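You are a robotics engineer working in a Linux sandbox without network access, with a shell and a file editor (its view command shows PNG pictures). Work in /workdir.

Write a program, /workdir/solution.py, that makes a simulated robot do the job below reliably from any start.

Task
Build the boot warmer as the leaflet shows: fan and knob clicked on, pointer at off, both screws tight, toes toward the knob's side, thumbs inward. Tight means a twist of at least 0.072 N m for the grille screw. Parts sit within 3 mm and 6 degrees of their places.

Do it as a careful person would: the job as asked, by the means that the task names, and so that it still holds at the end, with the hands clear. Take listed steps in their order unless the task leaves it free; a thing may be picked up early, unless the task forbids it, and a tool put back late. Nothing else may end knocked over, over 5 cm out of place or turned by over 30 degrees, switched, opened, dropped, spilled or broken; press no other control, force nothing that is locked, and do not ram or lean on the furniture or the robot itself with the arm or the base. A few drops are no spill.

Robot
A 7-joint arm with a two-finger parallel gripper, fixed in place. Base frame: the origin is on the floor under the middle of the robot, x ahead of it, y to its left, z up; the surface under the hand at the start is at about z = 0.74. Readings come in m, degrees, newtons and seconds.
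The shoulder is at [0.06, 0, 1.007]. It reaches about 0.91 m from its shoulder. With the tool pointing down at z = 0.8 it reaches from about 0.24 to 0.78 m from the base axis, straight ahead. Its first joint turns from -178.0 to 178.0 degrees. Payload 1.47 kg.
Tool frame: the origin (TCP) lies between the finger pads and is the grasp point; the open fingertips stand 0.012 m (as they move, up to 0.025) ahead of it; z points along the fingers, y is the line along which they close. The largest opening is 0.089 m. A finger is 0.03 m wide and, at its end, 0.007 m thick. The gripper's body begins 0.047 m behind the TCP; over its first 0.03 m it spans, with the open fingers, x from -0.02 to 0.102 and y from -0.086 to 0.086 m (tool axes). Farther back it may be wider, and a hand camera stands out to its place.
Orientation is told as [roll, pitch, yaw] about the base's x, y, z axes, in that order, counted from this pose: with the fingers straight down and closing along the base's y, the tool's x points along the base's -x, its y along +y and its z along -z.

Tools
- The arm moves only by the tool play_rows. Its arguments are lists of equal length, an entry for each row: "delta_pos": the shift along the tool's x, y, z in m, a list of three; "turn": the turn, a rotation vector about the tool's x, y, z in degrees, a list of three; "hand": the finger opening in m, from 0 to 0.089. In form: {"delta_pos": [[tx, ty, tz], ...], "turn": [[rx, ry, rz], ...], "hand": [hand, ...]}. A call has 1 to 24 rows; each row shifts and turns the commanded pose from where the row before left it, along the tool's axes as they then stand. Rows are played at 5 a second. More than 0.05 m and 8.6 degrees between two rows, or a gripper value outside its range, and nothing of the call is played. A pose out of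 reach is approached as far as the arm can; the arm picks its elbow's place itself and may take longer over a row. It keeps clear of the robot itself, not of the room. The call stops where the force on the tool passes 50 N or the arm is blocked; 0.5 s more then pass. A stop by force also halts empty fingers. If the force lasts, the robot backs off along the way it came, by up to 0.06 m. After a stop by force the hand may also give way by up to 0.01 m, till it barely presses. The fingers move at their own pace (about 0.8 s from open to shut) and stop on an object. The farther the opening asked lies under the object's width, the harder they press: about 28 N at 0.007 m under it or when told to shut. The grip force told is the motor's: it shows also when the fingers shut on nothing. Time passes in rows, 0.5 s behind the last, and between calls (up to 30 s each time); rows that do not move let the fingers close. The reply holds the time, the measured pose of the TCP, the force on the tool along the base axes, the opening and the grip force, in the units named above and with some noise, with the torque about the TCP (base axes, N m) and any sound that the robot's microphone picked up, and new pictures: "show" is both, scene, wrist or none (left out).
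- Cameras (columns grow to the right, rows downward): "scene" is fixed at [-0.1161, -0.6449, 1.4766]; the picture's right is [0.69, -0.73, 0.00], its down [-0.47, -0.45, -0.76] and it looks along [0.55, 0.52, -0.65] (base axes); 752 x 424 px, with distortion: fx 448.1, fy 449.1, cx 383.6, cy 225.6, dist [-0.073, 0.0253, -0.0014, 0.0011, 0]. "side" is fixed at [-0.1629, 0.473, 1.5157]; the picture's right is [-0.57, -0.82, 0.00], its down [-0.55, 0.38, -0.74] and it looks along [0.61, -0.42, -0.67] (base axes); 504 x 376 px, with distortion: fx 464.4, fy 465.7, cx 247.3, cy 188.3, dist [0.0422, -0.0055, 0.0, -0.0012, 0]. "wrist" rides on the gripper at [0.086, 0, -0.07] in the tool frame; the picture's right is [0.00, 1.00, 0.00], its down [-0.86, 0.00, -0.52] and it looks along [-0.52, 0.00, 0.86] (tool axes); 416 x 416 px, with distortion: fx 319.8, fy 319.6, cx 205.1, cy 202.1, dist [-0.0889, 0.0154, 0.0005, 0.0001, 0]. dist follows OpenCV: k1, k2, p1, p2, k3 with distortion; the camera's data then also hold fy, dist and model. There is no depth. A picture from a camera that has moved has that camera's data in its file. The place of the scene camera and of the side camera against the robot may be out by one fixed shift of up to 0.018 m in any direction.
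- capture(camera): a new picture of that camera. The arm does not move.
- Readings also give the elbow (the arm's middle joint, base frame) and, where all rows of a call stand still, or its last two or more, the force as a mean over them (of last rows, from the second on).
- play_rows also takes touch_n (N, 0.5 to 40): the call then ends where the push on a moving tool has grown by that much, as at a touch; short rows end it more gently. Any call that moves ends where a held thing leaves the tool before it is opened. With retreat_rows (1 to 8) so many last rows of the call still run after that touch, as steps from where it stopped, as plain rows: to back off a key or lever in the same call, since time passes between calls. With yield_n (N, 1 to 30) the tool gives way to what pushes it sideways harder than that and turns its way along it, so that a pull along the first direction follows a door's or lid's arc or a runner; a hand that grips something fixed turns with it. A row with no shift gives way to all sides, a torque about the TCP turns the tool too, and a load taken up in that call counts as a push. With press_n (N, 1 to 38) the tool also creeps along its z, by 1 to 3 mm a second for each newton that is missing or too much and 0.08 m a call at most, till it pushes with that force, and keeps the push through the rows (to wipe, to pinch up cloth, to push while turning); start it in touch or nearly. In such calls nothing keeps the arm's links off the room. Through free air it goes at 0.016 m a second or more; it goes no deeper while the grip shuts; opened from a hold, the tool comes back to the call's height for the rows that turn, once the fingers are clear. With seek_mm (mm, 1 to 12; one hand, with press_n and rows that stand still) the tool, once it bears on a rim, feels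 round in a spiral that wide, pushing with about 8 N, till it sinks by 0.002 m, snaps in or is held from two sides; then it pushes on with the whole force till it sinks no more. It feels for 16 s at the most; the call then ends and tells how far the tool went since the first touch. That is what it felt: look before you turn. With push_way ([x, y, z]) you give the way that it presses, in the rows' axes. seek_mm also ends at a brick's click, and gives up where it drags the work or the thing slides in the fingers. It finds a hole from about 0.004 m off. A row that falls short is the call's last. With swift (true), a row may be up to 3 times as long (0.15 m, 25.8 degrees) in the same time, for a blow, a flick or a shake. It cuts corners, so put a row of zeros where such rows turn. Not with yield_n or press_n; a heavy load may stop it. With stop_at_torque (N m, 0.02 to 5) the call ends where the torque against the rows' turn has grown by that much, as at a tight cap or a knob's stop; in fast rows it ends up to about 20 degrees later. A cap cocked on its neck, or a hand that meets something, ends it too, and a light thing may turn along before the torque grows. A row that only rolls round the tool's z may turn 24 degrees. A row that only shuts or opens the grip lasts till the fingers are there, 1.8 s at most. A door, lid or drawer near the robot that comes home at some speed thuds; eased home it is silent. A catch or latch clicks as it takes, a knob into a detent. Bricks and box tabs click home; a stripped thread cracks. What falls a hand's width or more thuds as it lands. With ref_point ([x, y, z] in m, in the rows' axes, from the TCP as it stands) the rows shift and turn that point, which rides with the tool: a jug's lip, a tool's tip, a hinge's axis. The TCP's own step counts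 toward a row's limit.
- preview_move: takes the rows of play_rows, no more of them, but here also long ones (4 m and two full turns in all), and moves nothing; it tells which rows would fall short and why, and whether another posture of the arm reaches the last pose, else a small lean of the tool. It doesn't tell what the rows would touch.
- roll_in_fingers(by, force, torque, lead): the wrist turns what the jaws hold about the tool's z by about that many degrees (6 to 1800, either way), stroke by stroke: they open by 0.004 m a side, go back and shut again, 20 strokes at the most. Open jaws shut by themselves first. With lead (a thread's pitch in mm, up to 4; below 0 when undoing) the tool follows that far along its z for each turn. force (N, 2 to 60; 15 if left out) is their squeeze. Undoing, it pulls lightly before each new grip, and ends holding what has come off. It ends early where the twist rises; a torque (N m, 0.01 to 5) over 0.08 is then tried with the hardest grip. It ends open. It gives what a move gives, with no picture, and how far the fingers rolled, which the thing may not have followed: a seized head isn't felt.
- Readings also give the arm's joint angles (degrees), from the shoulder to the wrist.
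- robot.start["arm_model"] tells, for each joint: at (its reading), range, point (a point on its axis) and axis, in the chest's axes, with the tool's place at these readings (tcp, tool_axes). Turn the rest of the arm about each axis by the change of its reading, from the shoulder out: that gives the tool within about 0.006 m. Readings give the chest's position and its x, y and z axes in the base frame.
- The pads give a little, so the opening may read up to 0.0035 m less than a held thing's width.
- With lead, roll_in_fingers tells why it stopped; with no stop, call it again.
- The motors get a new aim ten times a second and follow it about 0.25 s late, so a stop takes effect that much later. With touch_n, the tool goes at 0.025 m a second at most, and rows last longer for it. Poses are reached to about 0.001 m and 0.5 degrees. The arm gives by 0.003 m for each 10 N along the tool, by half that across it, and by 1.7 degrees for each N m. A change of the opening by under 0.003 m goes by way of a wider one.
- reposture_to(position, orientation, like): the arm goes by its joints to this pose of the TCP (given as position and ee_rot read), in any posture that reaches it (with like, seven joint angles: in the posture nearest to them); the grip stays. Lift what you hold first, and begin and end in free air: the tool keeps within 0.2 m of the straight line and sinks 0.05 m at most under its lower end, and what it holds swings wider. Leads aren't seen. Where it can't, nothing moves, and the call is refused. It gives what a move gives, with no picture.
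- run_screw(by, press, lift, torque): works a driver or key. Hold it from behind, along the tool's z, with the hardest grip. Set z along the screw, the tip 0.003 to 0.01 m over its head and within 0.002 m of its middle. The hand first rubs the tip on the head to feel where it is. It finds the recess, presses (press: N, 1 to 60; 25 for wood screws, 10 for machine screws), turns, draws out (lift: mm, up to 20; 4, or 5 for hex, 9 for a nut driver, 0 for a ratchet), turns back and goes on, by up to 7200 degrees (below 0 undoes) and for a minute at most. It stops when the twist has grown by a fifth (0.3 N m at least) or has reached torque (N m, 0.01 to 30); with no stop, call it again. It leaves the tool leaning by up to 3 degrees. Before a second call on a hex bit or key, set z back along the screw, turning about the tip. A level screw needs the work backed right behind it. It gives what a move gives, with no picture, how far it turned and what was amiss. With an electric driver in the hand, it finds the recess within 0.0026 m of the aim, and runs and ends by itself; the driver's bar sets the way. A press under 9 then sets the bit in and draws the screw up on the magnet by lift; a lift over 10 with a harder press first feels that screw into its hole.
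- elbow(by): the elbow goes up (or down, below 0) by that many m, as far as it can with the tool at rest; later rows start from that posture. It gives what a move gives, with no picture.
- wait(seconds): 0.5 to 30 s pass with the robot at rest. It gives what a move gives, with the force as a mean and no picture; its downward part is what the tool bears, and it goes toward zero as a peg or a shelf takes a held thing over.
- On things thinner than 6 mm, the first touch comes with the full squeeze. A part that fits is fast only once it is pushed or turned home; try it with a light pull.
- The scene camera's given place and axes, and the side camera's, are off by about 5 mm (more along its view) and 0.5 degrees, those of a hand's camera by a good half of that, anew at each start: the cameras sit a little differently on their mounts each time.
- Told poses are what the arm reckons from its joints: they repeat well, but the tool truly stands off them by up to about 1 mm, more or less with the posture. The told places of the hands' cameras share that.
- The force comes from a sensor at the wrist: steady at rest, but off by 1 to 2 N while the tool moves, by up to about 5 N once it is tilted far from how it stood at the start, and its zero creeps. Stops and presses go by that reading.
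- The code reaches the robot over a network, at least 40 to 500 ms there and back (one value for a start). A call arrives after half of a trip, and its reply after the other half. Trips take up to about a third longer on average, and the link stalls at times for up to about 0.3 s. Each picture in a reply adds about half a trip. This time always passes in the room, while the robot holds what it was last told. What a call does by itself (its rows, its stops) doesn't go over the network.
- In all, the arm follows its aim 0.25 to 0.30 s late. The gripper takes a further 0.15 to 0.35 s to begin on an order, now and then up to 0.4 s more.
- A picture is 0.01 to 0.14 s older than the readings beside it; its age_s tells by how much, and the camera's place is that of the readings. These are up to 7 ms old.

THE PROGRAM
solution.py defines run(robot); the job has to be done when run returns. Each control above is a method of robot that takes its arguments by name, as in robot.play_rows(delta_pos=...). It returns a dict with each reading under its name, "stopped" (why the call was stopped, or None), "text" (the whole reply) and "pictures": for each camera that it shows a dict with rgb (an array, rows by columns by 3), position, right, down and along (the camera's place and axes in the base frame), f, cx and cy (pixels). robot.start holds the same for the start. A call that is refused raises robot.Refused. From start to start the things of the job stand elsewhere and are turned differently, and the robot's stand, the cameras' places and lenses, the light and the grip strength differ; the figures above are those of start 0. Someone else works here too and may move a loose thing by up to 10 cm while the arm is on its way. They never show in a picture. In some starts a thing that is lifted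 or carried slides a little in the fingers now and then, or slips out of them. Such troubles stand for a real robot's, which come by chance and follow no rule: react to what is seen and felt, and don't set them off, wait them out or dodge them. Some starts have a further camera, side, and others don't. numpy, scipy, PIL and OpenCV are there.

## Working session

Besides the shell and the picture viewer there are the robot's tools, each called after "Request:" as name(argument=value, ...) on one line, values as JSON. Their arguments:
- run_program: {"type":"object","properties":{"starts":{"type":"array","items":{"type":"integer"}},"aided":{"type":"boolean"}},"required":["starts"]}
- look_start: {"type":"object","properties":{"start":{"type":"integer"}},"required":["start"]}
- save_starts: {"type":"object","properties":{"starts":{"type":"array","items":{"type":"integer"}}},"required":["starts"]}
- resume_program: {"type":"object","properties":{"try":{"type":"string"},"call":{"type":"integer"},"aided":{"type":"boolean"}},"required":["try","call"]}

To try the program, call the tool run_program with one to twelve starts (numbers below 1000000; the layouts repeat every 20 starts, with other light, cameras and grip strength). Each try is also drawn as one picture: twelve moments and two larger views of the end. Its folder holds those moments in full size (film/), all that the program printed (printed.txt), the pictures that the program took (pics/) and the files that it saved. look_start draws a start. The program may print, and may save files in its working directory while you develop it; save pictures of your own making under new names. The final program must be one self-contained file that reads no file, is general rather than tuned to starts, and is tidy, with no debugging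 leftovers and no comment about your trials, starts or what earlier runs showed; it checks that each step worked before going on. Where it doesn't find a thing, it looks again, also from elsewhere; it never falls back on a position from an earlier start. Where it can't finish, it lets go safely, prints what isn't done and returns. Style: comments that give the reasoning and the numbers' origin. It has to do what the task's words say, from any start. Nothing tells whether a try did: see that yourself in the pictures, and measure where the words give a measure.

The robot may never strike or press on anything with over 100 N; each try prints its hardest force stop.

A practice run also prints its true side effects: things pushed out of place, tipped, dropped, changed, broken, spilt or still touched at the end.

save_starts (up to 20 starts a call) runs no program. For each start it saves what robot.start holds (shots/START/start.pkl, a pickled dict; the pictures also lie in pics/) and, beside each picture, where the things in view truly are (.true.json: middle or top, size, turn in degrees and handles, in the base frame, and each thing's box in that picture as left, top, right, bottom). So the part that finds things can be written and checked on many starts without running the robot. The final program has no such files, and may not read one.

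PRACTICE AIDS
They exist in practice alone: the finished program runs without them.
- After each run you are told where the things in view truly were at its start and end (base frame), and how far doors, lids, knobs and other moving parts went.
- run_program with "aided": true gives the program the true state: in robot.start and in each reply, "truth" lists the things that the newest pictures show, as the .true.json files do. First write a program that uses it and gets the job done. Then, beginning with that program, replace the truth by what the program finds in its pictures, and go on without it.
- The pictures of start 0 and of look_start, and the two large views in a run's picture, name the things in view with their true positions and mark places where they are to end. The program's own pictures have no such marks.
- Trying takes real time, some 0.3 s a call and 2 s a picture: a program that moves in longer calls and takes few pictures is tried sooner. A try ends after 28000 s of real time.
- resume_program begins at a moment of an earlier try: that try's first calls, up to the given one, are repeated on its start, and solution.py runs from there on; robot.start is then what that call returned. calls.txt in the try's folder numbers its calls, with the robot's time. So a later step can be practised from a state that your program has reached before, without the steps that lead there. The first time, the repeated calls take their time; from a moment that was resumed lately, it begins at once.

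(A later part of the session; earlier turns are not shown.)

```bash
cd /workdir; cat src/e_find.py
```

```text
# ---------------------------------------------------------------- finding things

CELL = 5 * MM
CUBE = np.array(list(itertools.product((-1, 1), repeat=3)))
CHART = np.stack(np.meshgrid(np.arange(-0.5, 1.1, CELL), np.arange(-1.0, 1.1, CELL)), -1)  # a plan of the room's near part


def chart(pictures, z, colour):
    """How a colour shows on the level z in plan: its mean and its best over the pictures that see each cell."""
    points = np.dstack([CHART, np.full(CHART.shape[:2], z)])
    total, count, best = np.zeros((3,) + CHART.shape[:2], np.float32)
    for picture in pictures:
        pixels = picture.project(points)
        ahead = unit(points - picture.eye) @ picture.frame[:3, 2] > 0.65
        seen = ahead * (picture.sample(picture.clear, pixels) > 0)
        value = seen * picture.sample(picture.likeness(colour), pixels)
        total, count, best = total + value, count + seen, np.maximum(best, value)
    return np.where(count > 0, total / np.maximum(count, 1), 0.5), np.where(count > 0, best, 0.5)


def best_match(probes, yaws, allowed):
    """The level pose at which sets of probe points (plan, points) read most from their plans, and the mean reading."""
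    best = (-np.inf, None)
    for yaw in yaws:
        total = 0
        for plan, points in probes:
            cells = np.round(carry(spin(yaw), points)[:, :2] / CELL).astype(int)
            half = np.abs(cells).max()
            kernel = np.zeros((2 * half + 1,) * 2, np.float32)
            np.add.at(kernel, (cells[:, 1] + half, cells[:, 0] + half), 1 / len(cells) / len(probes))
            total = total + cv2.filter2D(plan.astype(np.float32), -1, kernel)
        cell = np.unravel_index(np.argmax(total * allowed), allowed.shape)
        if total[cell] > best[0]:
            best = (total[cell], spin(yaw, [*CHART[cell], TABLE]))
    return best[::-1]


def around(outline, spacing=CELL):
    return along_edges(Mark(outline).ends, spacing)[0]


def sight_base(pictures):
    """The base's rough pose, but for a half turn: a dark oblong with wood all round. Also how well that fits, up to 1."""
    top = np.vstack([around(oblong(270 - inset, 180 - inset, 0)) for inset in (20, 50, 110)])
    probes = [(chart(pictures, TABLE + DECK, "dark")[0], top),
              (chart(pictures, TABLE + DECK, "wood")[1], around(oblong(300, 210, 0)))]
    frame, match = best_match(probes, range(0, 180, 4), np.linalg.norm(CHART, axis=2) < 0.85)
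    return shifted(frame, DECK * UP), match


def find_base(pictures, others=()):
    """The base's pose from the hand's pictures; the sockets tell which way round it stands."""
    rough = sight_base(pictures)[0]
    return max((fit(BASE.shape, rough @ spin(turn), pictures, reaches=(10, 6, 4, 3, 2), others=others) for turn in (0, 180)),
               key=lambda found: found[1])


def find_leaflet(pictures, base):
    """The leaflet's pose: a leaning oblong that hides the wood, somewhere behind the base."""
    across = np.linspace(-0.2, 0.2, 60)
    probes = [(chart(pictures, TABLE, "wood")[1], np.array([[x, -0.012, 0] for x in across]))]
    for height in (0.01, 0.06, 0.12):
        wood = chart(pictures, TABLE + height, "wood")[0]
        probes += [(1 - wood, np.array([[x, height * LEAN, 0] for x in across])),
                   (wood, np.array([[x, height * LEAN, 0] for x in (-0.23, -0.22, 0.22, 0.23)]))]
    outward = unit(base[:2, 3])
    behind = (CHART - base[:2, 3]) @ outward
    frame, _ = best_match(probes, heading(outward) - 90 + np.arange(-40, 41, 2), (behind > 0.1) & (behind < 0.45))
    return fit(LEAFLET.shape, frame, pictures, reaches=(6, 4, 3, 2))


def calibrate(stations, wide, base):
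    """Where the hand camera truly sits against its told place, and the base's pose.

    At each station the tool has turned on the spot over the base, which shows where its axis runs. The fingers
    tell the rest; they stand out sharply where the wide pictures, with their changing ground, are laid over each other.
    """
    fingers = Picture(dict(wide[0].data, rgb=np.uint8(np.percentile([picture.rgb for picture in wide], 70, axis=0))))
    outline, views = OpenFingers(np.mean([picture.opening for picture in wide])), sum(stations, [])
    # The unknowns: the camera's shift and turn, the base's move, and the arm's own error at each station.
    # They are expected within 3 mm and 0.3 degrees, freely, and within 0.5 mm; so much costs as much as 2 pixels.
    spread = np.array([3 * MM] * 3 + [0.005] * 3 + [1.0] * 3 + [0.5 * MM] * 3 * len(stations))
    values = np.zeros(len(spread))

    def place(values):
        mount = nudged(np.eye(4), values[:6])
        fingers.frame = CAMERA @ mount
        for station, error in zip(stations, values[9:].reshape(-1, 3)):
            for picture in station:
                picture.frame = shifted(picture.told @ mount, error)
        return mount, nudged(base, values[6:9] @ LEVEL)

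    for reach in (14, 10, 8, 6, 4, 3, 2, 2):
        placed = place(values)[1]
        edges = [Edges(picture, BASE.shape, placed, reach) for picture in views]
        own = Edges(fingers, outline, np.eye(4), 1.5 * reach - 1)

        def misses(step):
            moved = place(values + step)[1]
            return np.concatenate([e.misses(moved) for e in edges] + [own.misses(np.eye(4)), 0.1 * (values + step) / spread])

        weights = np.concatenate([e.weights for e in edges] + [3 * own.weights, np.full(len(spread), 400)])
        values = values + robust_step(misses, weights, len(values), max(0.4, reach / 5), 1 / spread ** 2)
    return place(values)


class Thing:
    def __init__(self, kind, frame, score=1.0):
        self.kind, self.frame, self.score = kind, frame, score
        self.fitted = False  # whether it has been built in

    @property
    def middle(self):
        return carry(self.frame, self.kind.shape.middle)

    @property
    def lean(self):
        """By how many degrees it is off standing on its foot."""
        angle = angle_between(self.frame[:3, 2], UP)
        return min(angle, 180 - angle) if self.kind.reversible else angle

    @property
    def fallen(self):
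        return self.lean > 3


def stamp(picture, kind, frame):
    """A thing drawn small: the corner of its patch in the picture, where it shows its colour, and a ring round it."""
    pixels = [picture.project(carry(frame, solid.corners)) for solid in kind.shape.solids]
    corner = np.floor(np.vstack(pixels).min(0)).astype(int) - 5
    size = np.ceil(np.vstack(pixels).max(0)).astype(int) + 6 - corner
    patch = np.zeros(size[::-1], np.uint8)
    eye = carry(inverse(frame), picture.eye)
    outlines = [(outline, 2 if index in kind.tinted else 1) for index, outline in enumerate(pixels)]
    outlines += [(picture.project(carry(frame, mark.ends[:, 0])), 1) for mark in kind.shape.marks
                 if (eye[2] - mark.ends[0, 0, 2]) * mark.facing > 0]
    for outline, value in outlines:
        cv2.fillConvexPoly(patch, cv2.convexHull(((outline - corner) * 8).round().astype(np.int32)), value, shift=3)
    return corner, patch == 2, (cv2.dilate(patch, np.ones((9, 9), np.uint8)) > 0) & (patch == 0)


def window(image, corner, shape, outside):
    """A patch of an image, which may reach over its border."""
    shift = np.float32([[1, 0, -corner[0]], [0, 1, -corner[1]]])
    return cv2.warpAffine(image, shift, tuple(map(int, shape[::-1])), flags=cv2.INTER_NEAREST, borderValue=outside)


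def colour_match(kind, frame, pictures, open_masks):
    """How much of a thing's outline its colour fills, less how much of the ring round it, where the masks are open."""
    sums = np.zeros(4)
    for picture, mask in zip(pictures, open_masks):
        corner, inside, ring = stamp(picture, kind, frame)
        value = window(picture.likeness(kind.colour), corner, inside.shape, 0)
        counted = window(mask, corner, inside.shape, 0) > 0
        sums += [value[inside & counted].sum(), (inside & counted).sum(), value[ring & counted].sum(), (ring & counted).sum()]
        sums[1] += 0.15 * (inside & ~counted).sum()  # what is hidden is poor evidence
    return sums[0] / max(sums[1], 1) - sums[2] / max(sums[3], 1)


def guesses(picture, mask, kind, rests, level):
    """Rough poses of a kind in one picture: its drawing, at every turn, is slid over each patch of its colour."""
    value = np.where(mask > 0, picture.likeness(kind.colour), 0.3).astype(np.float32)
    patches = cv2.morphologyEx(np.uint8(value > 0.5), cv2.MORPH_CLOSE, np.ones((3, 3), np.uint8))
    _, _, stats, centres = cv2.connectedComponentsWithStats(patches)
    found = []
    for (left, top, width, height, area), centre in zip(stats[1:], centres[1:]):
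        for rest in rests if area >= 5 else ():
            tinted = np.vstack([kind.shape.solids[index].corners for index in kind.tinted[:1 if kind is DRIVER else None]])
            anchor = (tinted.min(0) + tinted.max(0)) / 2
            z = level + carry(rest, anchor)[2]
            spot = picture.on_level(centre, z)[0]
            if np.linalg.norm(spot - picture.eye) > 0.7:
                continue
            upright = rest[2, 2] > 0.99
            period = 360 / kind.turns if upright and kind.turns else 1 if upright else 360
            peaks = []
            for yaw in np.arange(0, period, 12):
                turned = spin(yaw) @ rest
                frame = shifted(turned, spot - carry(turned, anchor))
                corner, inside, ring = stamp(picture, kind, frame)
                if not 0.2 * inside.sum() < area < 5 * inside.sum() + 60:
                    if yaw == 0 and not 0.1 * inside.sum() < area < 10 * inside.sum() + 60:
                        break
                    continue
                play = np.array([width, height]) // 2 + 3
                scores = cv2.matchTemplate(window(value, corner - play, np.add(inside.shape, 2 * play[::-1]), 0.3),
                                           np.float32(inside / inside.sum() - ring / ring.sum()), cv2.TM_CCORR)
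                _, score, _, at = cv2.minMaxLoc(scores)
                peaks.append((score, yaw, shifted(frame, picture.on_level(centre + at - play, z)[0] - spot)))
            kept = []
            for score, yaw, frame in sorted(peaks, key=lambda peak: -peak[0]):
                if score > 0.2 and len(kept) < 2 and all(abs(wrap(yaw - other, period)) > 0.24 * period for other in kept):
                    kept.append(yaw)
                    found.append((score, frame))
    return found


class Bench:
    """What is known to stand on the bench."""

    def __init__(self, base, leaflet, pictures):
        self.base, self.leaflet, self.things = Thing(BASE, base), Thing(LEAFLET, leaflet), []
        # The bench top is the hull of the wood that adjoins the base.
        mean, best = chart(pictures, TABLE, "wood")
        self.bare = best > 0.6
        _, labels = cv2.connectedComponents(cv2.morphologyEx(np.uint8(self.bare), cv2.MORPH_OPEN, np.ones((3, 3), np.uint8)))
        near = np.bincount(labels[np.linalg.norm(CHART - base[:2, 3], axis=2) < 0.3])
        cells = CHART[np.isin(labels, 1 + np.flatnonzero(near[1:] > 100)) & (mean > 0.55)]
        self.top = Solid([[x, y, z] for x, y in cells[ConvexHull(cells).vertices] for z in (TABLE - 1, TABLE + 1)])

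    def all(self, but=()):
        return [thing for thing in [self.base, self.leaflet] + self.things if thing not in but]

    def shapes(self, but=()):
        return [(thing.kind.shape, thing.frame) for thing in self.all(but)]

    def of(self, kind):
        return [thing for thing in self.things if thing.kind is kind]

    def unexplained(self, picture, but=(), more=()):
        """1 where a picture shows the bench top and no known thing."""
        if "bench" not in picture.cache:
            grid = np.dstack(np.meshgrid(*[np.arange(1.5, size, 4) for size in picture.size]))
            over = self.top.distance(picture.on_level(grid, TABLE + 0.005)).reshape(grid.shape[:2]) < -0.005
            picture.cache["bench"] = cv2.resize(np.uint8(over), None, fx=4, fy=4)[:picture.size[1], :picture.size[0]]
        known = np.zeros_like(picture.clear)
        for shape, frame in self.shapes(but) + list(more):
            for solid in shape.solids:
                picture.paint(known, carry(frame, solid.wires))
        return picture.clear & picture.cache["bench"] & (1 - cv2.dilate(known, np.ones((5, 5), np.uint8)))

    def judge(self, kind, frame, pictures, masks, but=(), reaches=(5, 3, 2), freedom=LEVEL):
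        """A rough pose refined in the pictures that show it, as a thing with a score up to 1."""
        if freedom is LEVEL and kind.turns == 0 and abs(frame[2, 2]) > 0.99:
            freedom = LEVEL[:2]
        pictures, masks = showing(kind, frame, pictures, masks)
        if not pictures:
            return Thing(kind, frame, 0.0)
        frame, share = fit(kind.shape, frame, pictures, freedom, reaches, self.shapes(but))
        # Grey sides can take on the wood's tint, so a long outline that fits very well makes up for the colour.
        colour = max(colour_match(kind, frame, pictures, masks), 0 if kind is SCREW else share - 0.33, 0)
        return Thing(kind, frame, np.sqrt(share * colour) * (1 if self.bears(kind, frame, but) else 0.6))

    def bears(self, kind, frame, but=()):
        """Whether the bench or a known thing lies within 5 mm under a thing."""
        points = carry(frame, kind.shape.skin) - 5 * MM * UP
        return points[:, 2].min() < TABLE or any(other.kind.body.distance(carry(inverse(other.frame), points)).min() < 0
                                                 for other in self.all(but) if apart(other.frame, frame) < 0.25)

    def in_view(self, thing, picture):
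        """The share of a thing that a picture can show, and a mask of the pixels that tell about it."""
        points = carry(thing.frame, thing.kind.shape.skin[::3])
        seen, harmless = picture.shows(points), [thing]
        for other in self.all(but=[thing]):
            near = picture.overlap(thing.kind.shape, thing.frame, other.kind.shape, other.frame)
            hidden = picture.screened(points, [(other.kind.shape, other.frame)] if near else [], -MM)
            seen &= ~hidden
            if other.kind is BLOCK or (hidden.mean() < 0.1 and other.kind.colour != thing.kind.colour):
                harmless.append(other)
        return seen.mean(), self.unexplained(picture, harmless)

    def review(self, picture, target=None):
        """Brings the loose things that a close picture shows up to date, and forgets those that have gone.

        Gives the forgotten ones. The target must be borne out, or it is forgotten too.
        """
        gone = []
        for thing in [thing for thing in self.things if not thing.fitted]:
            if thing is not target and np.linalg.norm(thing.middle - picture.eye) > 0.36:
                continue
            share, mask = self.in_view(thing, picture)
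            if share < 0.75 and thing is not target:
                continue
            # One edge is easily taken for the next, and some parts look nearly the same from behind.
            starts = [shifted(thing.frame, 4 * MM * spin(way)[:3, 0]) for way in range(0, 360, 90)]
            starts += [turned(thing, 180)] * (thing.kind in (GLOVE, KNOB) and not thing.fallen)
            again = self.judge(thing.kind, thing.frame, [picture], [mask], [thing], reaches=(8, 5, 3, 2))
            for start in starts if thing is target or again.score < 0.4 else ():
                again = max(again, self.judge(thing.kind, start, [picture], [mask], [thing], reaches=(8, 5, 3, 2)),
                            key=lambda found: found.score)
            if again.score > 0.4:
                thing.frame, thing.score = again.frame, again.score
            elif thing is target or again.score < 0.15:
                gone.append(thing)
        self.things = [thing for thing in self.things if thing not in gone]
        return gone

    def move_base(self, frame):
        for thing in self.things:
            if thing.fitted:
                thing.frame = frame @ inverse(self.base.frame) @ thing.frame
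        self.base.frame = frame

    def over_base(self, point):
        return BASE.shape.distance(carry(inverse(self.base.frame), point) * [1, 1, 0] - MM * UP) < 0

    def strays(self):
        """The loose things that have come to lie on the base."""
        return [thing for thing in self.things if not thing.fitted and self.over_base(thing.middle)]

    def missing(self):
        return [kind for kind in LOOSE_KINDS if len(self.of(kind)) < kind.count]

    def clashes(self, thing, but=(), depth=4 * MM):
        """Whether a thing would be out of the arm's reach, off the bench or in it, or inside another."""
        points = carry(thing.frame, np.vstack([thing.kind.shape.corners, thing.kind.shape.middle]))
        if np.linalg.norm(thing.middle - SHOULDER) > 0.96 or self.top.distance(thing.middle) > 0 or points[:, 2].min() < TABLE - depth:
            return True
        return any(other.kind.body.distance(carry(inverse(other.frame), points)).min() < -depth
                   or other.kind is thing.kind and np.linalg.norm(thing.middle - other.middle) < 8 * MM
                   for other in self.all(but) if {other.kind, thing.kind} != {BLOCK, SCREW})

    def holes(self, kind):
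        """Guesses for a screw in the wooden block, where too little of it shows to find it by its outline."""
        return [(1.0, holder.frame @ pose([x * MM, 0, IN_BLOCK])) for holder in self.of(BLOCK) for x in (-20, 20) if kind is SCREW]

    def search(self, pictures, kinds):
        """Adds what the pictures show of missing things as they are laid out."""
        for kind in kinds:
            masks = [self.unexplained(picture, self.of(BLOCK) * (kind is SCREW)) for picture in pictures]
            rough = [guess for picture, mask in zip(pictures, masks) for guess in guesses(picture, mask, kind, kind.stands, TABLE)]
            found = [self.judge(kind, frame, pictures, masks) for frame in distinct(kind, rough + self.holes(kind), 16)]
            for thing in sorted(found, key=lambda thing: -thing.score):
                if thing.score > 0.4 and len(self.of(kind)) < kind.count and not self.clashes(thing):
                    self.things.append(thing)

    def sightings(self, kind, pictures, near=None):
        """How a fallen thing may lie, on the bench, on the base or on other things, the likeliest first; and the masks used.

        near is the thing as far as it is known; without it the whole of each picture is searched.
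        """
        def is_unlike(other):
            # The driver's shaft and the fringe round blue look grey, and nearly everything has specks like a screw.
            if kind is SCREW or kind.colour == "grey" and other.kind in (DRIVER, COLLAR):
                return other.kind in (BASE, BLOCK)
            return other.kind.colour != kind.colour and other.kind is not LEAFLET

        but, rough = [near] * bool(near), self.holes(kind)
        decoys = [(FITTINGS, self.base.frame), (LEAFLET_FOOT, self.leaflet.frame)] * (kind is SCREW)
        masks = [self.unexplained(picture, but + list(filter(is_unlike, self.all())), decoys) for picture in pictures]
        for picture, mask in zip(pictures, masks):
            deck = picture.covered(carry(self.base.frame, BASE.shape.corners))
            picture.discount_grey(deck)
            if near:
                mask = mask & picture.covered(near.middle + (kind.shape.radius + 0.015) * CUBE)
            for level, part in [(TABLE, mask), (TABLE + DECK, mask & deck)]:
                for _, frame in sorted(guesses(picture, part, kind, kind.stands + kind.falls, level), key=lambda guess: -guess[0])[:100]:
                    ray = picture.eye - carry(frame, kind.shape.middle)
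                    for lifted in [shifted(frame, ray * height * MM / ray[2]) for height in (0, 8, 16)]:
                        if (level > TABLE) == self.over_base(carry(lifted, kind.shape.middle)):
                            rough.append((colour_match(kind, lifted, *showing(kind, lifted, pictures, masks)), lifted))
        found = [self.judge(kind, frame, pictures, masks, but, (8, 5, 3, 2)) for frame in distinct(kind, rough, 60)]
        found = [thing for thing in found if not self.clashes(thing, but, 9 * MM)
                 and (not near or np.linalg.norm(thing.middle - near.middle) < 2 * kind.shape.radius + 0.02)]
        return sorted(found, key=lambda thing: -thing.score), masks

    def examine(self, thing, pictures):
        """Finds from close pictures how a thing lies. The likelier a pose, the more often it is shaken and fitted again."""
        kind, but, dice = thing.kind, [thing], np.random.default_rng(0)
        found, masks = self.sightings(kind, pictures, thing)
        found.append(self.judge(kind, thing.frame, pictures, masks, but, (8, 5, 3, 2)))
        for count, shakes, spread in [(30, 1, 0), (6, 8, 1), (2, 8, 0.5)]:
            for frame in distinct(kind, [(other.score, other.frame) for other in found], count):
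                for shake in spread * dice.normal(size=(shakes, 6)) * np.repeat([2.5 * MM, 0.15], 3):
                    start = nudged(frame @ pose(kind.shape.middle), shake) @ pose(-kind.shape.middle)
                    found.append(self.judge(kind, start, pictures, masks, but, (8, 5, 3, 2, 2), FREE))
            found = [other for other in found if not self.clashes(other, but)]
        for frame in distinct(kind, [(other.score, other.frame) for other in found], 4):
            found += [self.judge(kind, flat, pictures, masks, but) for flat in laid_flat(kind, frame, 12, 3.5 * MM)]
        # It is taken to rest flat unless it fits clearly better when it leans; a screw's few edges fit in many ways.
        bonus = 0.35 if kind is SCREW else 0.13
        best = max(found, key=lambda other: other.score * (1 + bonus * bool(laid_flat(kind, other.frame, 0.1, 0.1 * MM))),
                   default=Thing(kind, thing.frame, 0.0))
        thing.frame, thing.score = best.frame, best.score


def laid_flat(kind, frame, turn, shift):
    """The poses near a pose in which a thing rests on bench or base, with its middle over the face it lies on."""
    shape, flats = kind.shape, []
    for down in shape.hull.planes[shape.hull.planes[:, :3] @ frame[2, :3] < -np.cos(np.radians(turn)), :3]:
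        axes = Rotation.align_vectors([-UP], [frame[:3, :3] @ down])[0].as_matrix() @ frame[:3, :3]
        corners, middle = (shape.corners - shape.middle) @ axes.T / MM, carry(frame, shape.middle)
        feet = cv2.convexHull(np.float32(corners[corners[:, 2] < corners[:, 2].min() + 0.5, :2]))
        for level in TABLE + np.array([0, DECK] + [IN_BLOCK] * bool(kind is SCREW and down[2] < -0.99)):
            height = level - corners[:, 2].min() * MM
            if abs(height - middle[2]) < shift and cv2.pointPolygonTest(feet, (0, 0), True) > -1:
                flats.append(pose([*middle[:2], height] - axes @ shape.middle, axes))
    return flats[:3]


def showing(kind, frame, pictures, masks):
    """The four nearest of the pictures that show a thing, and their masks."""
    used = [index for index, picture in enumerate(pictures) if picture.shows(carry(frame, kind.shape.skin[::3])).mean() > 0.5]
    used = sorted(used, key=lambda index: np.linalg.norm(pictures[index].eye - frame[:3, 3]))[:4]
    return [pictures[index] for index in used], [masks[index] for index in used]


def distinct(kind, scored, count):
    """The best so many of some (score, pose), without those that are much like a better one."""
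    kept = []
    for _, frame in sorted(scored, key=lambda entry: -entry[0]):
        if len(kept) < count and not any(alike(kind, frame, other) for other in kept):
            kept.append(frame)
    return kept


def turned(thing, by):
    """A thing's pose, turned about the upright through its middle."""
    return spin(by, thing.middle) @ pose(-thing.middle) @ thing.frame


@functools.cache
def twins(kind):
    """The poses, in its own frame, in which a thing looks the same."""
    turns = [spin(turn) for turn in np.arange(0, 360, 360 / (kind.turns or 12))]
    over = pose(2 * kind.shape.middle[2] * UP, rotation([180, 0, 0]))
    return turns + [turn @ over for turn in turns] * kind.reversible


def alike(kind, one, other, shift=4 * MM, turn=15):
    """Whether two poses of a thing are much the same."""
    if np.linalg.norm(carry(one, kind.shape.middle) - carry(other, kind.shape.middle)) > shift:
        return False
    between = (inverse(one) @ other)[:3, :3]
    return max(np.sum(twin[:3, :3] * between) for twin in twins(kind)) > 1 + 2 * np.cos(np.radians(turn))
```

```bash
cd /workdir; cat src/d_parts.py src/b0_hand.py; cat build.py devtail.py x_log.py x_screw.py t4.py t10.py
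```

```text
# ---------------------------------------------------------------- the kit
# All sizes are in mm, measured from close pictures of the parts. A part's origin is the middle of its foot.

TABLE = 0.74
DECK = 55 * MM  # the base's top over the bench


class Grip:
    """Two opposite faces for the pads: the line of closing (degrees from the part's x), the width between
    the faces, their span sideways and upward, and how far their middle lies along the line of closing.
    Faces that are not firm are rounded; they serve to move a part on the bench, but not to fit it."""

    def __init__(self, way, width, span, height, middle=0.0, cost=0.0, firm=True):
        self.axis = rotation([0, 0, way])[:, 0]
        self.width, self.cost, self.firm = width * MM, cost, firm
        sideways = np.cross(UP, self.axis)
        self.face = MM * np.array([middle * self.axis + s * sideways + z * UP
                                   for s in np.linspace(*span, 9) for z in np.linspace(*height, 13)])
        self.size = MM * np.array([span[1] - span[0], height[1] - height[0]])


def round_grips(width, height, **more):
    return [Grip(way, width, (-1, 1), height, **more) for way in range(0, 180, 30)]


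class Kind:
    """A sort of thing. turns is how often it looks the same in one turn (0: round), and tinted lists the solids that
    show its colour. stands are the poses in which it is laid out on the bench. Let go while it leans by no more than
    settles, it falls back on its foot: that is some 10 degrees short of having its middle over the foot's edge."""

    def __init__(self, name, count, colour, shape, turns, grips=(), tinted=None, stands=(np.eye(4),), body=None,
                 reversible=False, settles=0):
        self.name, self.count, self.colour, self.shape, self.turns = name, count, colour, shape, turns
        self.grips, self.stands, self.body, self.reversible = grips, list(stands), body or shape, reversible
        self.tinted, self.settles = range(len(shape.solids)) if tinted is None else tinted, settles

    def falls(self):
        """The other poses in which it may lie, some 25 degrees apart: first on those faces of its hull that hold its
        middle lowest, then in any way, since it may lean on something."""
        planes = self.shape.hull.planes
        downs = planes[np.argsort(-(planes[:, :3] @ self.shape.middle + planes[:, 3])), :3]
        taken, found = [-stand[2, :3] for stand in self.stands], []
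        for down in np.vstack([downs, Rotation.random(300, random_state=0).apply(UP)]):
            same = np.array([rotation([0, 0, turn]) @ down for turn in np.arange(0, 360, 360 / (self.turns or 36))])
            same = np.vstack([same, same * [1, -1, -1]]) if self.reversible else same
            if (same @ np.transpose(taken)).max() < np.cos(np.radians(21)):
                taken.append(down)
                axes = Rotation.align_vectors([-UP], [down])[0].as_matrix()
                found.append(pose(UP * -(self.shape.corners @ axes[2]).min(), axes))
        return found


def tube_kind(name, width, depth, height):
    shape = Shape([loft(*[oblong(width - inset, depth - inset, z, 3.5)
                          for inset, z in [(2, 0), (0, 3.5), (0, height - 3.5), (2, height)]])],
                  [Mark(oblong(width - 6.8, depth - 6.8, z), 1, facing) for z, facing in [(height, 1), (0, -1)]])
    return Kind(name, 2, "grey", shape, 2, reversible=True,
                grips=[Grip(90, depth, (4 - width / 2, width / 2 - 4), (4, height - 4)),
                       Grip(0, width, (4 - depth / 2, depth / 2 - 4), (4, height - 4))])


def driver_section(diameter, behind):
    return circle(diameter, -behind, steps=16)


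FAN = Kind("fan wheel", 1, "grey", Shape(
    [loft(circle(16, 0), circle(16, 23), circle(14, 24))]
    + [Solid(carry(spin(turn), np.vstack([oblong(17.6, 1.5, 0.5, x=15.8, y=3), oblong(17.6, 1.5, 10.2, x=15.8, y=-3)])))
       for turn in range(0, 360, 60)], [Mark(circle(4.6, 0), 1, -1)]), 6,
    round_grips(16, (12, 23)) + [Grip(way, 45, (-12, 12), (1, 10), cost=3, firm=False) for way in (30, 90, 150)], settles=60)
FILTER = Kind("filter pad", 1, "green", Shape(
    [loft(*[oblong(side, side, z) for side, z in [(54.4, 0), (58, 1.8), (58, 14.2), (54.4, 16)]])]), 4,
    [Grip(way, 58, (-27, 27), (2, 14)) for way in (0, 90)], reversible=True, settles=60)
GRILLE = Kind("grille", 1, "grey", Shape(
    [block(66, 66, 0, 12), block(22, 108, 0, 4), block(8, 36, 12, 25)],
    [Mark(oblong(58, 4.4, 12, y=8.9 * slot)) for slot in range(-3, 4)] + [Mark(circle(6.2, 4, y=y)) for y in (-44, 44)]),
    2, [Grip(0, 8, (-17, 17), (13, 24)), Grip(90, 36, (-3, 3), (13, 24), cost=1.5),
        Grip(0, 66, (-31, 31), (1, 11), cost=1.5),
        *[Grip(90, 66, span, (1, 11), cost=3, firm=False) for span in [(-32, -13), (13, 32)]]], settles=60)
# A screw stands on its tip, on the bench or 7 mm higher in a hole of the wooden block.
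SCREW = Kind("screw", 2, "grey", Shape([loft(circle(8.7, 16), circle(8.7, 18.3), circle(6, 20)), cylinder(4.8, 0, 16)]),
             0, round_grips(8.7, (14.5, 18.5)) + round_grips(4.8, (1, 12), cost=3, firm=False))
IN_BLOCK = 7 * MM
# The knob's pointer is the white bar toward its -x.
KNOB = Kind("knob", 1, "orange", Shape([loft(circle(32, 0), circle(32, 18.3), circle(30, 20))],
                                       [Mark(oblong(14, 4, 20, x=-8.8), -1), Mark(circle(7, 0), 1, -1)]), 1,
            round_grips(32, (2, 18)), settles=45)
POD = Kind("scent pod", 2, "purple", Shape([block(40, 30, 0, 12), block(6, 16, 12, 36)]), 2,
           [Grip(0, 6, (-7, 7), (22, 35)), Grip(90, 16, (-2, 2), (22, 35), cost=0.5),
            Grip(90, 30, (-18, 18), (1, 11), cost=1), Grip(0, 40, (-13, 13), (1, 11), cost=1)], settles=30)
BOOT_TUBE = tube_kind("boot tube", 40, 30, 110)
GLOVE_TUBE = tube_kind("glove tube", 25, 19, 65)
COLLAR = Kind("drip collar", 2, "blue", Shape([block(58, 50, 0, 12, 4)],
                                              [Mark(oblong(51.6, 43.6, 12)), Mark(oblong(41.5, 31.5, 0), facing=-1)]), 2,
              [Grip(90, 50, (-25, 25), (1, 11)), Grip(0, 58, (-21, 21), (1, 11))], settles=60)
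# The boot nozzle's toe is toward its -y, the glove nozzle's thumb toward its +x.
BOOT = Kind("boot nozzle", 2, "orange", Shape(
    [block(46, 36, 0, 24, 1.5), loft(oblong(46, 36, 24, 1.5), oblong(47.2, 52.3, 42, 13.6, y=-5.8),
                                     oblong(32.8, 61, 55.8, 16.3, y=-21.7), oblong(27.3, 32.3, 60, 10.5, y=-32))],
    [Mark(oblong(2, 18, 60, x=x, y=-31.7), 1) for x in (-6, 0, 6)] + [Mark(oblong(41, 31, 0), 1, -1)]), 1,
    [Grip(0, 47, (-16, 14), (10, 44)), Grip(90, 72.6, (-5, 5), (40, 57), middle=-15.9, cost=4, firm=False)])
GLOVE = Kind("glove nozzle", 2, "yellow", Shape(
    [block(30.5, 26, 0, 19.2, 1.5),
     loft(oblong(30.5, 26, 19.2, 1.5), oblong(38, 17.8, 44.3, 4.7), oblong(28.9, 10.3, 64.5, 2), oblong(17.3, 8.2, 70, 3.5)),
     loft(*[carry(pose(np.array(end) * MM, rotation([0, 40.5, 0])), circle(11, 0, steps=12))
            for end in [(14.5, 0, 29), (29.3, 0, 46.3)]])], [Mark(oblong(26, 20, 0), 1, -1)]), 1,
    [Grip(90, 26, (-13, 13), (2, 19)), Grip(0, 52.5, (-3, 3), (39, 47), middle=7.2, cost=4, firm=False)])
# The driver's origin is where the shaft leaves the handle, and its z runs to the tip. Neck and cap are yellow.
# It lies on handle and tip, which sets its axis 13.3 mm high and 3.2 degrees downhill.
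SHAFT = 101 * MM
DRIVER = Kind("screwdriver", 1, "yellow", Shape(
    [loft(*[driver_section(*section) for section in sections]) for sections in [
        [(19.4, 0), (26.4, 5), (24, 22)], [(33, 83), (32, 92), (26.7, 97.5), (13.6, 100.5)],
        [(24, 22), (31.8, 44), (33, 83)], [(1, -101), (5.5, -96), (5.5, 0)]]]), 0,
    tinted=(0, 1), stands=[pose(UP * 13.3 * MM, rotation([0, 93.2, 0]))])
BLOCK = Kind("wooden block", 1, "pale", Shape([block(80, 36, 0, 16, 4)], [Mark(circle(4.6, 16, x), 1) for x in (-20, 20)]), 2)

# Large things are looked for first, so that a piece of one is not taken for a small one.
LOOSE_KINDS = [BOOT, GLOVE, DRIVER, FILTER, COLLAR, POD, KNOB, BOOT_TUBE, GRILLE, FAN, GLOVE_TUBE, BLOCK, SCREW]

# The base's origin is the middle of its top; its knob is toward -y. The fingers can enter the fan's pocket.
BOOT_SOCKETS, GLOVE_SOCKETS = [(-92, 51), (92, 51)], [(-92, -40), (92, -40)]
POCKET, SCREW_HOLES, KNOB_SHAFT = (0, 15), [(0, -29), (0, 59)], (0, -66)
BASE = Kind("base", 1, "dark", Shape(
    [block(270, 180, -55, 0, 14)],
    [Mark(oblong(40.8, 30.8, 0, 0, *at), 1) for at in BOOT_SOCKETS] + [Mark(oblong(25.8, 19.8, 0, 0, *at), 1) for at in GLOVE_SOCKETS]
    + [Mark(oblong(58.8, 58.8, 0, 0, *POCKET), 1)]), 1,
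    body=Shape([block(106, 180, -55, 0, x=x) for x in (-82, 82)] + [block(58, 76, -55, 0, y=-52), block(58, 46, -55, 0, y=67),
                                                                    block(58, 58, -55, -33, y=15)]))
# The knob's shaft, the print beside it, the fan's shaft and the leaflet's white border can pass for a screw.
FITTINGS = Shape([block(96, 20, 0, 13, y=-66), block(12, 12, -35, -20, y=15)])
LEAFLET_FOOT = Shape([block(440, 16, 0, 8)])
# The leaflet is an A3 card that leans back by 30 degrees; its origin is the middle of its lower edge.
LEAN = np.tan(np.radians(30))
LEAFLET = Kind("leaflet", 1, "grey", Shape([loft(oblong(420, 3, 0, y=1.5), oblong(420, 3, 257, y=1.5 + 257 * LEAN))]), 1,
               body=Shape([loft(oblong(424, 220, 0, y=108), oblong(424, 70, 262, y=33 + 262 * LEAN))]))
# ---------------------------------------------------------------- the hand's shape
# Sizes are in mm in the tool frame, from the robot's description and from pictures of the hand.

SHOULDER = np.array([0.06, 0.0, 1.007])
WIDE_OPEN = 0.089
CAMERA = pose([0.0862, 0.0, -0.0695], rotation([0, -31.14, 0]) @ rotation([0, 0, 90]))  # the hand camera's told place
PAD_HALF_WIDTH, PAD_LENGTH, PALM = 15 * MM, 42 * MM, -46.5 * MM
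# The palm, the housing, the camera, its bracket, and a box opposite the camera.
BODY = [block(42, 108, -80, -46.5), cylinder(84, -250, -77), block(40, 36, -102, -64, x=90), block(50, 20, -140, -85, x=58),
        block(24, 40, -140, -86, x=-48)]
HULL = Solid(np.vstack([solid.corners for solid in BODY])).corners


def tip_depth(opening):
    """How far the fingertips stand ahead of the TCP. They ride on 55 mm links: 12 mm open, 25 mm shut."""
    return 0.012 + 0.055 * (np.sqrt(1 - ((opening / 2 - 0.009) / 0.055) ** 2) - 0.7643)


@functools.cache
def fingers_at(millimetres):
    half, tip = millimetres / 2, tip_depth(millimetres * MM) / MM
    pads = [solid for side in (-1, 1) for solid in (block(30, 7, tip - 42, tip, y=side * (half + 3.5)),
                                                    block(30, 14, tip - 42, tip - 7, y=side * (half + 7.5)))]
    links = [loft(oblong(22, 17, tip - 40, y=side * (half + 10)), oblong(22, 17, tip - 54, y=side * (half + 10)),
                  oblong(22, 1, tip - 72, y=side * (half + 41)), oblong(22, 1, tip - 84, y=side * (half + 41)),
                  oblong(22, 14, -62, y=side * 20)) for side in (-1, 1)]
    return pads, links


def finger_solids(opening):
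    return sum(fingers_at(round(opening / MM)), [])


class OpenFingers:
    """The straight stretches of the open fingers' outline, as the hand camera sees it."""

    middle, radius = np.zeros(3), 0.05

    def __init__(self, opening):
        inner = opening / 2 / MM
        ends = MM * np.array([[[14.7, inner + 8.3, 8.7], [14.7, inner + 8.3, -4.3]], [[14.7, inner + 3, 10.7], [14.7, inner + 7.6, 10.7]],
                              [[10.5, inner, 9.5], [-10.5, inner, 9.5]], [[-13.5, inner, 5.5], [-13.5, inner, -24.5]],
                              [[14.7, inner + 9.3, -9.3], [14.7, inner + 9.3, -16.3]]])
        self.ends = np.concatenate([ends, ends * [1, -1, 1]])

    def edges(self, eye, spacing):
        points = np.concatenate([np.linspace(*ends, 12) for ends in self.ends])
        return points, np.repeat(unit(self.ends[:, 1] - self.ends[:, 0]), 12, 0), np.zeros(len(points))


@functools.cache
def hand_points(millimetres):
    """Groups of points all over the hand, each with the room that it needs for being sparse and less well known."""
    pads, links = fingers_at(millimetres)
    return [(np.vstack([solid.surface(spacing * MM) for solid in solids]), extra * MM)
            for solids, spacing, extra in [(pads, 3.5, 0), (links, 6, 1), (BODY[:1], 6, 0), (BODY[1:], 12, 6)]]
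import glob,sys
src='\n\n'.join(open(f).read().strip('\n')+'\n' for f in sorted(glob.glob('/workdir/src/*.py')))
if 'final' not in sys.argv: src+=open('/workdir/devtail.py').read()
for a in sys.argv[1:]:
    if a.endswith('.py'): src+=open(a).read()
open('/workdir/solution.py','w').write(src); compile(src,'solution.py','exec'); print(len(src.split('\n')),'lines')


# ======== development only
import pickle as _pk, time as _tm, os as _os, builtins as _bi, traceback as _tb
_P=[None]; _L=open('log.txt','w'); _J=[None]; _N=[0,0]; _depth=[0]
def _log(*a): _bi.print(*a,file=_L,flush=True)
def _exc():
    import sys; e=sys.exc_info()[1]
    if e is not None and not isinstance(e,Setback): _log(_tb.format_exc()); _bi.print('EXCEPTION',_tb.format_exc()[-400:])
def _clk(): return _J[0].arm.reply['clock'] if _J[0] and hasattr(_J[0],'arm') else 0
def print(*a):
    _log(f'[{_clk():.0f} #{_N[0]}] >>>',*a); _exc()
    if not str(a[0]).startswith(('fitted','tightened')): _bi.print(f'{_clk():.0f}',*a)
def _f(F): return f'({F[0,3]*1e3:.1f},{F[1,3]*1e3:.1f},{F[2,3]*1e3:.1f};{heading(F[:,0]):.1f})'
def _d(A,B):
    D=inverse(A)@B; return f'd{np.round(D[:3,3]*1e3,1).tolist()} r{np.round(rotation_vector(D[:3,:3]),1).tolist()}'
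class _R:
    def __init__(s,r): s.r=r; s.start=r.start; s.Refused=r.Refused
    def __getattr__(s,n):
        def f(**k):
            try: o=getattr(s.r,n)(**k)
            except s.Refused as e: _log('   REFUSED',n,str(e)[:200]); raise
            _N[0]+=1
            ex=[l for l in o['text'].split('\n') if l.split(':')[0] not in ('clock','position','ee_rot','force','torque','opening','gripper_force','joint angles','elbow','chest position','chest axes','mean force',"joints allow a turn about the tool's z of")]
            if n!='capture':
                _log(f"      #{_N[0]} {n[:4]}{len(k.get('hand',[])) or ''} {('T%g'%k['touch_n']) if 'touch_n' in k else ''} t{o['clock']:.0f} p{o['position']} {o['ee_rot']} F{o['force']} Tz{o['torque'][2]} op{o['opening']*1e3:.1f}/{o['gripper_force']} q7 {o['joint angles'][6]:.0f}",[e[:160] for e in ex] or '')
            s.last=o; return o
        return f
def _state(j):
    b=j.bench
    return None if b is None else dict(base=b.base.frame,leaflet=b.leaflet.frame,things=[(t.kind.name,t.frame,t.fitted) for t in b.things],held=j.held and j.held.kind.name,hold=j.hold,mount=j.arm.mount)
_look=Arm.look
def _lk(self):
    p=_look(self); _N[1]+=1; o=self.robot.last; p.n=_N[1]; p.truth=o.get('truth',[]); _P[0]=p
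    _pk.dump(dict(data=o['pictures']['wrist'],tool=p.tool,opening=p.opening,mount=self.mount,truth=p.truth,state=_state(_J[0]),clock=o.get('clock')),open(f'p{_N[1]:03d}.pkl','wb'))
    _log(f'      picture {_N[1]}'); j=_J[0]
    if j.held:
        t=_true(p,j.held.kind,p.tool@j.hold)
        if t: _log(f'   p{p.n} true-held',np.round(p.tool[:3,:3].T@(np.array(t['centre'])-carry(p.tool@j.hold,j.held.kind.shape.middle))*1e3,1).tolist(),'yaw',round(wrap(t['yaw']-heading((p.tool@j.hold)[:,0]),360/(j.held.kind.turns or 360))),'tilt',t['tilt'],'op',round(p.opening*1e3,1))
    return p
def _true(p,kind,F):
    c=[t for t in p.truth if t['name']=={'grille':'fan grille','screw':'grille screw','knob':'timer knob'}.get(kind.name,kind.name) or (kind is KNOB and 'knob' in t['name'])]
    t=min(c,key=lambda t:np.linalg.norm(np.array(t['centre'])-carry(F,kind.shape.middle)),default=None)
    return t if t and np.linalg.norm(np.array(t['centre'])-carry(F,kind.shape.middle))<0.06 else None
def _mount(s,c,r,t,*a): _log('   mount',np.round(s.arm.mount[:3,3]*1e3,2),rotation_vector(s.arm.mount[:3,:3]).round(2),'missing',[k.name for k in s.bench.missing()])
Arm.look=_lk
def _wrap(cls,name,before=None,after=None):
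    fn=getattr(cls,name)
    def g(self,*a,**k):
        c=before(self,*a,**k) if before else None; t=_tm.process_time()
        r=fn(self,*a,**k)
        if after: after(self,c,r,_tm.process_time()-t,*a)
        return r
    setattr(cls,name,g)
def _way(w): return 'NO WAY' if not w.grasp else f'{w.thing.kind.name} {_f(w.thing.frame)} cost {w.cost:.1f} w {w.grasp.width*1e3:.0f} gap {w.grasp.gap*1e3:.1f} tilt {tilt_of(w.grasp.tool(w.thing.frame)):.0f} skew {w.skew} tips {np.round(carry(inverse(w.grasp.hold),[0,0,tip_depth(w.grasp.width)])*1e3,1).tolist()} short {w.short*1e3:.0f}'+(f' lean {w.thing.lean:.0f}>{Thing(w.thing.kind,w.goal).lean:.0f} endtilt {tilt_of(w.grasp.tool(w.goal)):.0f}' if w.thing.fallen and w.goal is not None else '')
_wrap(Handling,'take',lambda s,w:_log(f'[{_clk():.0f}] take',_way(w)))
for _n in ('look_around','look_everywhere','shift','set_down','recover','clear_way','stand_up','drag'): _wrap(Handling,_n,lambda s,*a,_n=_n,**k:_log(f'[{_clk():.0f}] {_n}'))
_wrap(Handling,'check_hold',lambda s,p:s.hold,lambda s,c,r,t,*a:_log(f'   hold',_d(inverse(c),inverse(s.hold)) if c is not s.hold and not np.allclose(c,s.hold) else 'same',f'cpu {t:.1f}'))
_wrap(Job,'check_base',lambda s,*a:s.bench.base.frame,lambda s,c,r,t,*a:_log(f'   base {r:.2f}',_d(c,s.bench.base.frame),_f(s.bench.base.frame)))
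_wrap(Job,'press_home',None,lambda s,c,r,t,seat,home,short:_log(f'   press {r} left {(s.arm.tool[2,3]-home[2,3])*1e3:.1f} short {short*1e3:.0f}'))
_wrap(Job,'find_mouth',None,lambda s,c,r,t,seat,*a:seat.mouth and _log('   mouth',np.round(r*1e3,1).tolist()))
_E=[]
_go0=Handling.go
def _go1(s,tool,*a,**k):
    _go0(s,tool,*a,**k)
    if s.held: _E.append(np.round(((s.arm.tool@s.hold)[:2,3]-(tool@s.hold)[:2,3])*1e3,1).tolist())
Handling.go=_go1
_wrap(Job,'enter',lambda *a:_E.clear(),lambda s,c,r,t,seat,rim:_log(f'   enter {r} at {(s.arm.tool[2,3]-rim[2,3])*1e3:.1f}',_E,np.round(((s.arm.tool@s.hold)[:2,3]-(rim@s.hold)[:2,3])*1e3,1).tolist()))
_wrap(Job,'follow_driver',None,lambda s,c,r,t,*a:_log('   driver lean',r[0],'G',round(r[1]*1e3),f'cpu {t:.1f}'))
_wrap(Bench,'review',lambda s,p,target=None:{t:t.frame for t in s.things},lambda s,c,r,t,p,*a:_log('   review',[f'{x.kind.name} {x.score:.2f} {gap_between(F,x.frame)[0]*1e3:.1f}mm {gap_between(F,x.frame)[1]:.0f}d' for x,F in c.items() if x.frame is not F],'GONE',[x.kind.name for x in r],f'cpu {t:.1f}'))
_wrap(Bench,'search',lambda s,*a,**k:list(s.things),lambda s,c,r,t,*a:_log('   search',[k.name for k in a[1]] if len(a[1])<9 else 'all',a[2:],[f'{x.kind.name} {x.score:.2f} {_f(x.frame)}'+('' if x.kind is DRIVER or abs(x.frame[2,2])>.99 else ' FALLEN') for x in s.things if x not in c],f'cpu {t:.1f}'))
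_wrap(Bench,'sightings',None,lambda s,c,r,t,kind,pics,*a:a or _log('   sightings',kind.name,f'p{pics[0].n}-{pics[-1].n}',[f'{x.score:.2f} {np.round(x.middle*1e3).astype(int).tolist()}' for x in r[0][:2]],f'cpu {t:.0f}'))
def _ex(s,c,r,t,thing,pics):
    tt=next(filter(None,(_true(p,thing.kind,thing.frame) for p in pics)),None)
    _log('   examine',thing.kind.name,f'p{pics[0].n}-{pics[-1].n}' if pics else '',f'{thing.score:.2f}',np.round(thing.middle*1e3).astype(int).tolist(),'lean',round(thing.lean),'down',np.round(-thing.frame[2,:3],2).tolist(),'TRUE',tt and (np.round((np.array(tt['centre'])-thing.middle)*1e3).astype(int).tolist(),tt['tilt']),f'cpu {t:.0f}')
    _pk.dump(dict(kind=thing.kind.name,before=c,after=thing.frame,ns=[p.n for p in pics]),open(f'ex{_N[1]:03d}.p','wb'))
_wrap(Bench,'examine',lambda s,thing,pics:thing.frame,_ex)
def _sit(s,c,r,t,thing):
    tt=_true(_P[0],thing.kind,thing.frame)
    _log('   sitting',thing.kind.name,r if r is None else round(r*1e3,1),f'pics {_N[1]-c} p{_N[1]} cpu {t:.1f}',tt and (np.round((np.array(tt['centre'])-thing.middle)*1e3,1).tolist(),round(wrap(tt['yaw']-heading(thing.frame[:,0]),360/(thing.kind.turns or 360))),tt['tilt']))
_wrap(Job,'sitting',lambda s,*a:_N[1],_sit)
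def _snap(s,*a,**k):
    b=s.bench
    _pk.dump(dict(state=_state(s),bare=b.bare,top=b.top.corners,homes={k.name:v for k,v in s.homes.items()},call=_N[0],aim=s.arm.aim,hand=s.arm.hand,start={k:v for k,v in s.robot.start.items() if k!='pictures'},done=[x.thing is not None for x in s.seats],screws=len(s.loose_screws)),open(f'at{_N[0]:04d}.p','wb'))
    _log(f'[{_clk():.0f}] ==== call {_N[0]}',a[0].__name__,[x.kind.name for x in a[1:]])
_wrap(Job,'attempt',_snap); _wrap(Handling,'survey',None,_mount)
_init=Job.__init__
def _in(s,r): _J[0]=s; _init(s,r)
Job.__init__=_in
_run=run
def run(robot):
    try: _run(_R(robot))
    except Exception: _log(_tb.format_exc()); raise

_ti=Job.tidy
def tidy(self):
    _ti(self)
    for seat in self.seats:
        if seat.kind is SCREW: self.sitting(seat.thing)
Job.tidy=tidy

_todo=[None]
_take=Handling.take
def _tk(self,way):
    _take(self,way)
    if _todo[0] is way.thing.kind:
        _todo[0]=None; self.rise()
        end=way.goal[:3,3] if way.goal is not None else self.bench.base.frame[:3,3]
        to=(end-self.arm.aim[:3,3])*[1,1,0]; d=np.linalg.norm(to)
        rng=np.random.default_rng(_N[0]); lead=max(0,d-0.1)*rng.random()
        if d-lead<0.25: self.arm.move(raised(self.arm.aim,0.09 if any(s.thing and s.kind is BOOT_TUBE for s in self.seats) else 0.02))
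        self.arm.move(shifted(self.arm.aim,unit(to)*lead))
        st=(unit(to)*0.03)@self.arm.aim[:3,:3]; op=min(0.089,self.held_opening+0.012); tu=[rng.normal()*3,rng.normal()*3,rng.normal()*3]; tu=(np.array(tu)*min(1,8/np.linalg.norm(tu))).tolist()
        self.arm.note(self.robot.play_rows(delta_pos=[st.tolist()]*4,turn=[tu]*4,hand=[op]*4)); self.arm.aim=self.arm.tool
        self.arm.grip(max(0,self.held_opening-0.009)); _log('   DROPPED',way.thing.kind.name); self.check_grip()
Handling.take=_tk

def _cycle(self,seat):
    way=self.prepare(seat)
    if _todo[0]: self.take(way)
def _build(self):
    self.survey(); seat=[s for s in self.seats if s.kind is SCREW][0]
    other=max(self.bench.of(SCREW),key=lambda t:np.linalg.norm(t.middle)); other.fitted=True
    for i in range(7):
        _todo[0]=SCREW; t0=_clk()
        try: self.attempt(_cycle.__get__(self),seat,times=6); print('ROUND OK',round(_clk()-t0))
        except Setback as e:
            print('FAILED',i)
            if not other.fitted: break
            try: self.recover()
            except Setback: pass
            for t in self.bench.of(SCREW): t.fitted=t is not other
            if len(self.bench.of(SCREW))<2: self.bench.things.append(Thing(SCREW,pose([0,0,0]))); self.bench.things[-1].fitted=True
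Job.build=_build
_print=print
def print(*a):
    if 'FAILED' in str(a[0]): _print(*a)
    _log(f'[{_clk():.0f} #{_N[0]}] >>>',*a); _exc()
from lib import *
def bench_for(run,n):
    p=pic(run,n); j=job_at(run,int(sorted(glob.glob(f'runs/{run}/at*.p'))[0][-6:-2])); b=j.bench; b.base.frame=p.state['base']
    b.things=[]
    for k,F,f in p.state['things']: t=Thing(KINDS[k],F); t.fitted=f; b.things.append(t)
    return b
def tr(pics,k,c):
    L=[t for p in pics for t in p.truth if k in t['name'] and np.linalg.norm(np.array(t['centre'])-c)<.04]
    return L and (np.round((np.array(L[0]['centre'])-c)*1e3).tolist(),L[0]['yaw'],L[0]['tilt'])
if __name__=='__main__':
  cases=[('035_start25','fan wheel',[21,22]),('035_start25','grille',[37,38]),('035_start25','screw',[48,49]),('035_start25','knob',[81,82]),('035_start26','fan wheel',[21,22]),('035_start26','filter pad',[26,27]),
  ('035_start26','knob',[66,67]),('035_start29','screw',[57,58]),('035_start29','knob',[88,89,90]),('035_start29','drip collar',[208,209]),('035_start29','boot nozzle',[219,220]),('035_start25','glove tube',[257,258]),('035_start26','screw',[49,50]),('035_start25','drip collar',[191,192]),('035_start26','boot nozzle',[146,147]),('035_start26','glove tube',[160,161])]
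  ims=[]
  for run,k,ns in cases[int(sys.argv[1])::2]:
    pics=[pic(run,n) for n in ns]; b=bench_for(run,ns[0]); kind=KINDS[k]; t0=time.time()
    found,_=b.sightings(kind,pics); found=[f for f in found if not b.clashes(f)]; t1=time.time()
    if not found: print(run,k,'none'); continue
    t=found[0]; s=t.score; b.things.append(t); b.examine(t,pics)
    print(run,k,f'{s:.2f}->{t.score:.2f}',np.round(t.middle*1e3).tolist(),round(angle_between(t.frame[:3,2],UP)),tr(pics,k,t.middle),f'{t1-t0:.0f}s {time.time()-t1:.0f}s',flush=True)
    ims+=[overlay(p,kind.shape,t.frame,200) for p in pics[:2]]
  mont(ims,4,f'v/a{sys.argv[1]}.png',list(range(len(ims))))
from lib import *
j=job_at('034_start21',int(sorted(glob.glob('runs/034_start21/at*.p'))[0][-6:-2])); b=j.bench; P=j.planner
kind=SCREW; old=b.of(kind)[0]; b.things.remove(old)
for k in (FAN,FILTER,GRILLE): b.things.remove(b.of(k)[0])
spots=P.free_spots(old,[]); print(spots)
down=rotation([0,-83,0])@-UP; ax=Rotation.align_vectors([-UP],[down])[0].as_matrix()
for spot in spots:
  out=[]; t0=time.time()
  for F in P.put_down(old,[ax],spot):
    t=Thing(kind,F); b.things.append(t); w=P.to_upright(t,P.free_spots(t,[])[:2]); b.things.remove(t)
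    out.append('--' if not w.grasp else f'{Thing(kind,w.goal).lean:.0f}(w{w.grasp.width*1e3:.0f} {tilt_of(w.grasp.tool(F)):.0f}>{tilt_of(w.grasp.tool(w.goal)):.0f} c{w.cost:.0f})')
  print(*out,time.time()-t0)
```

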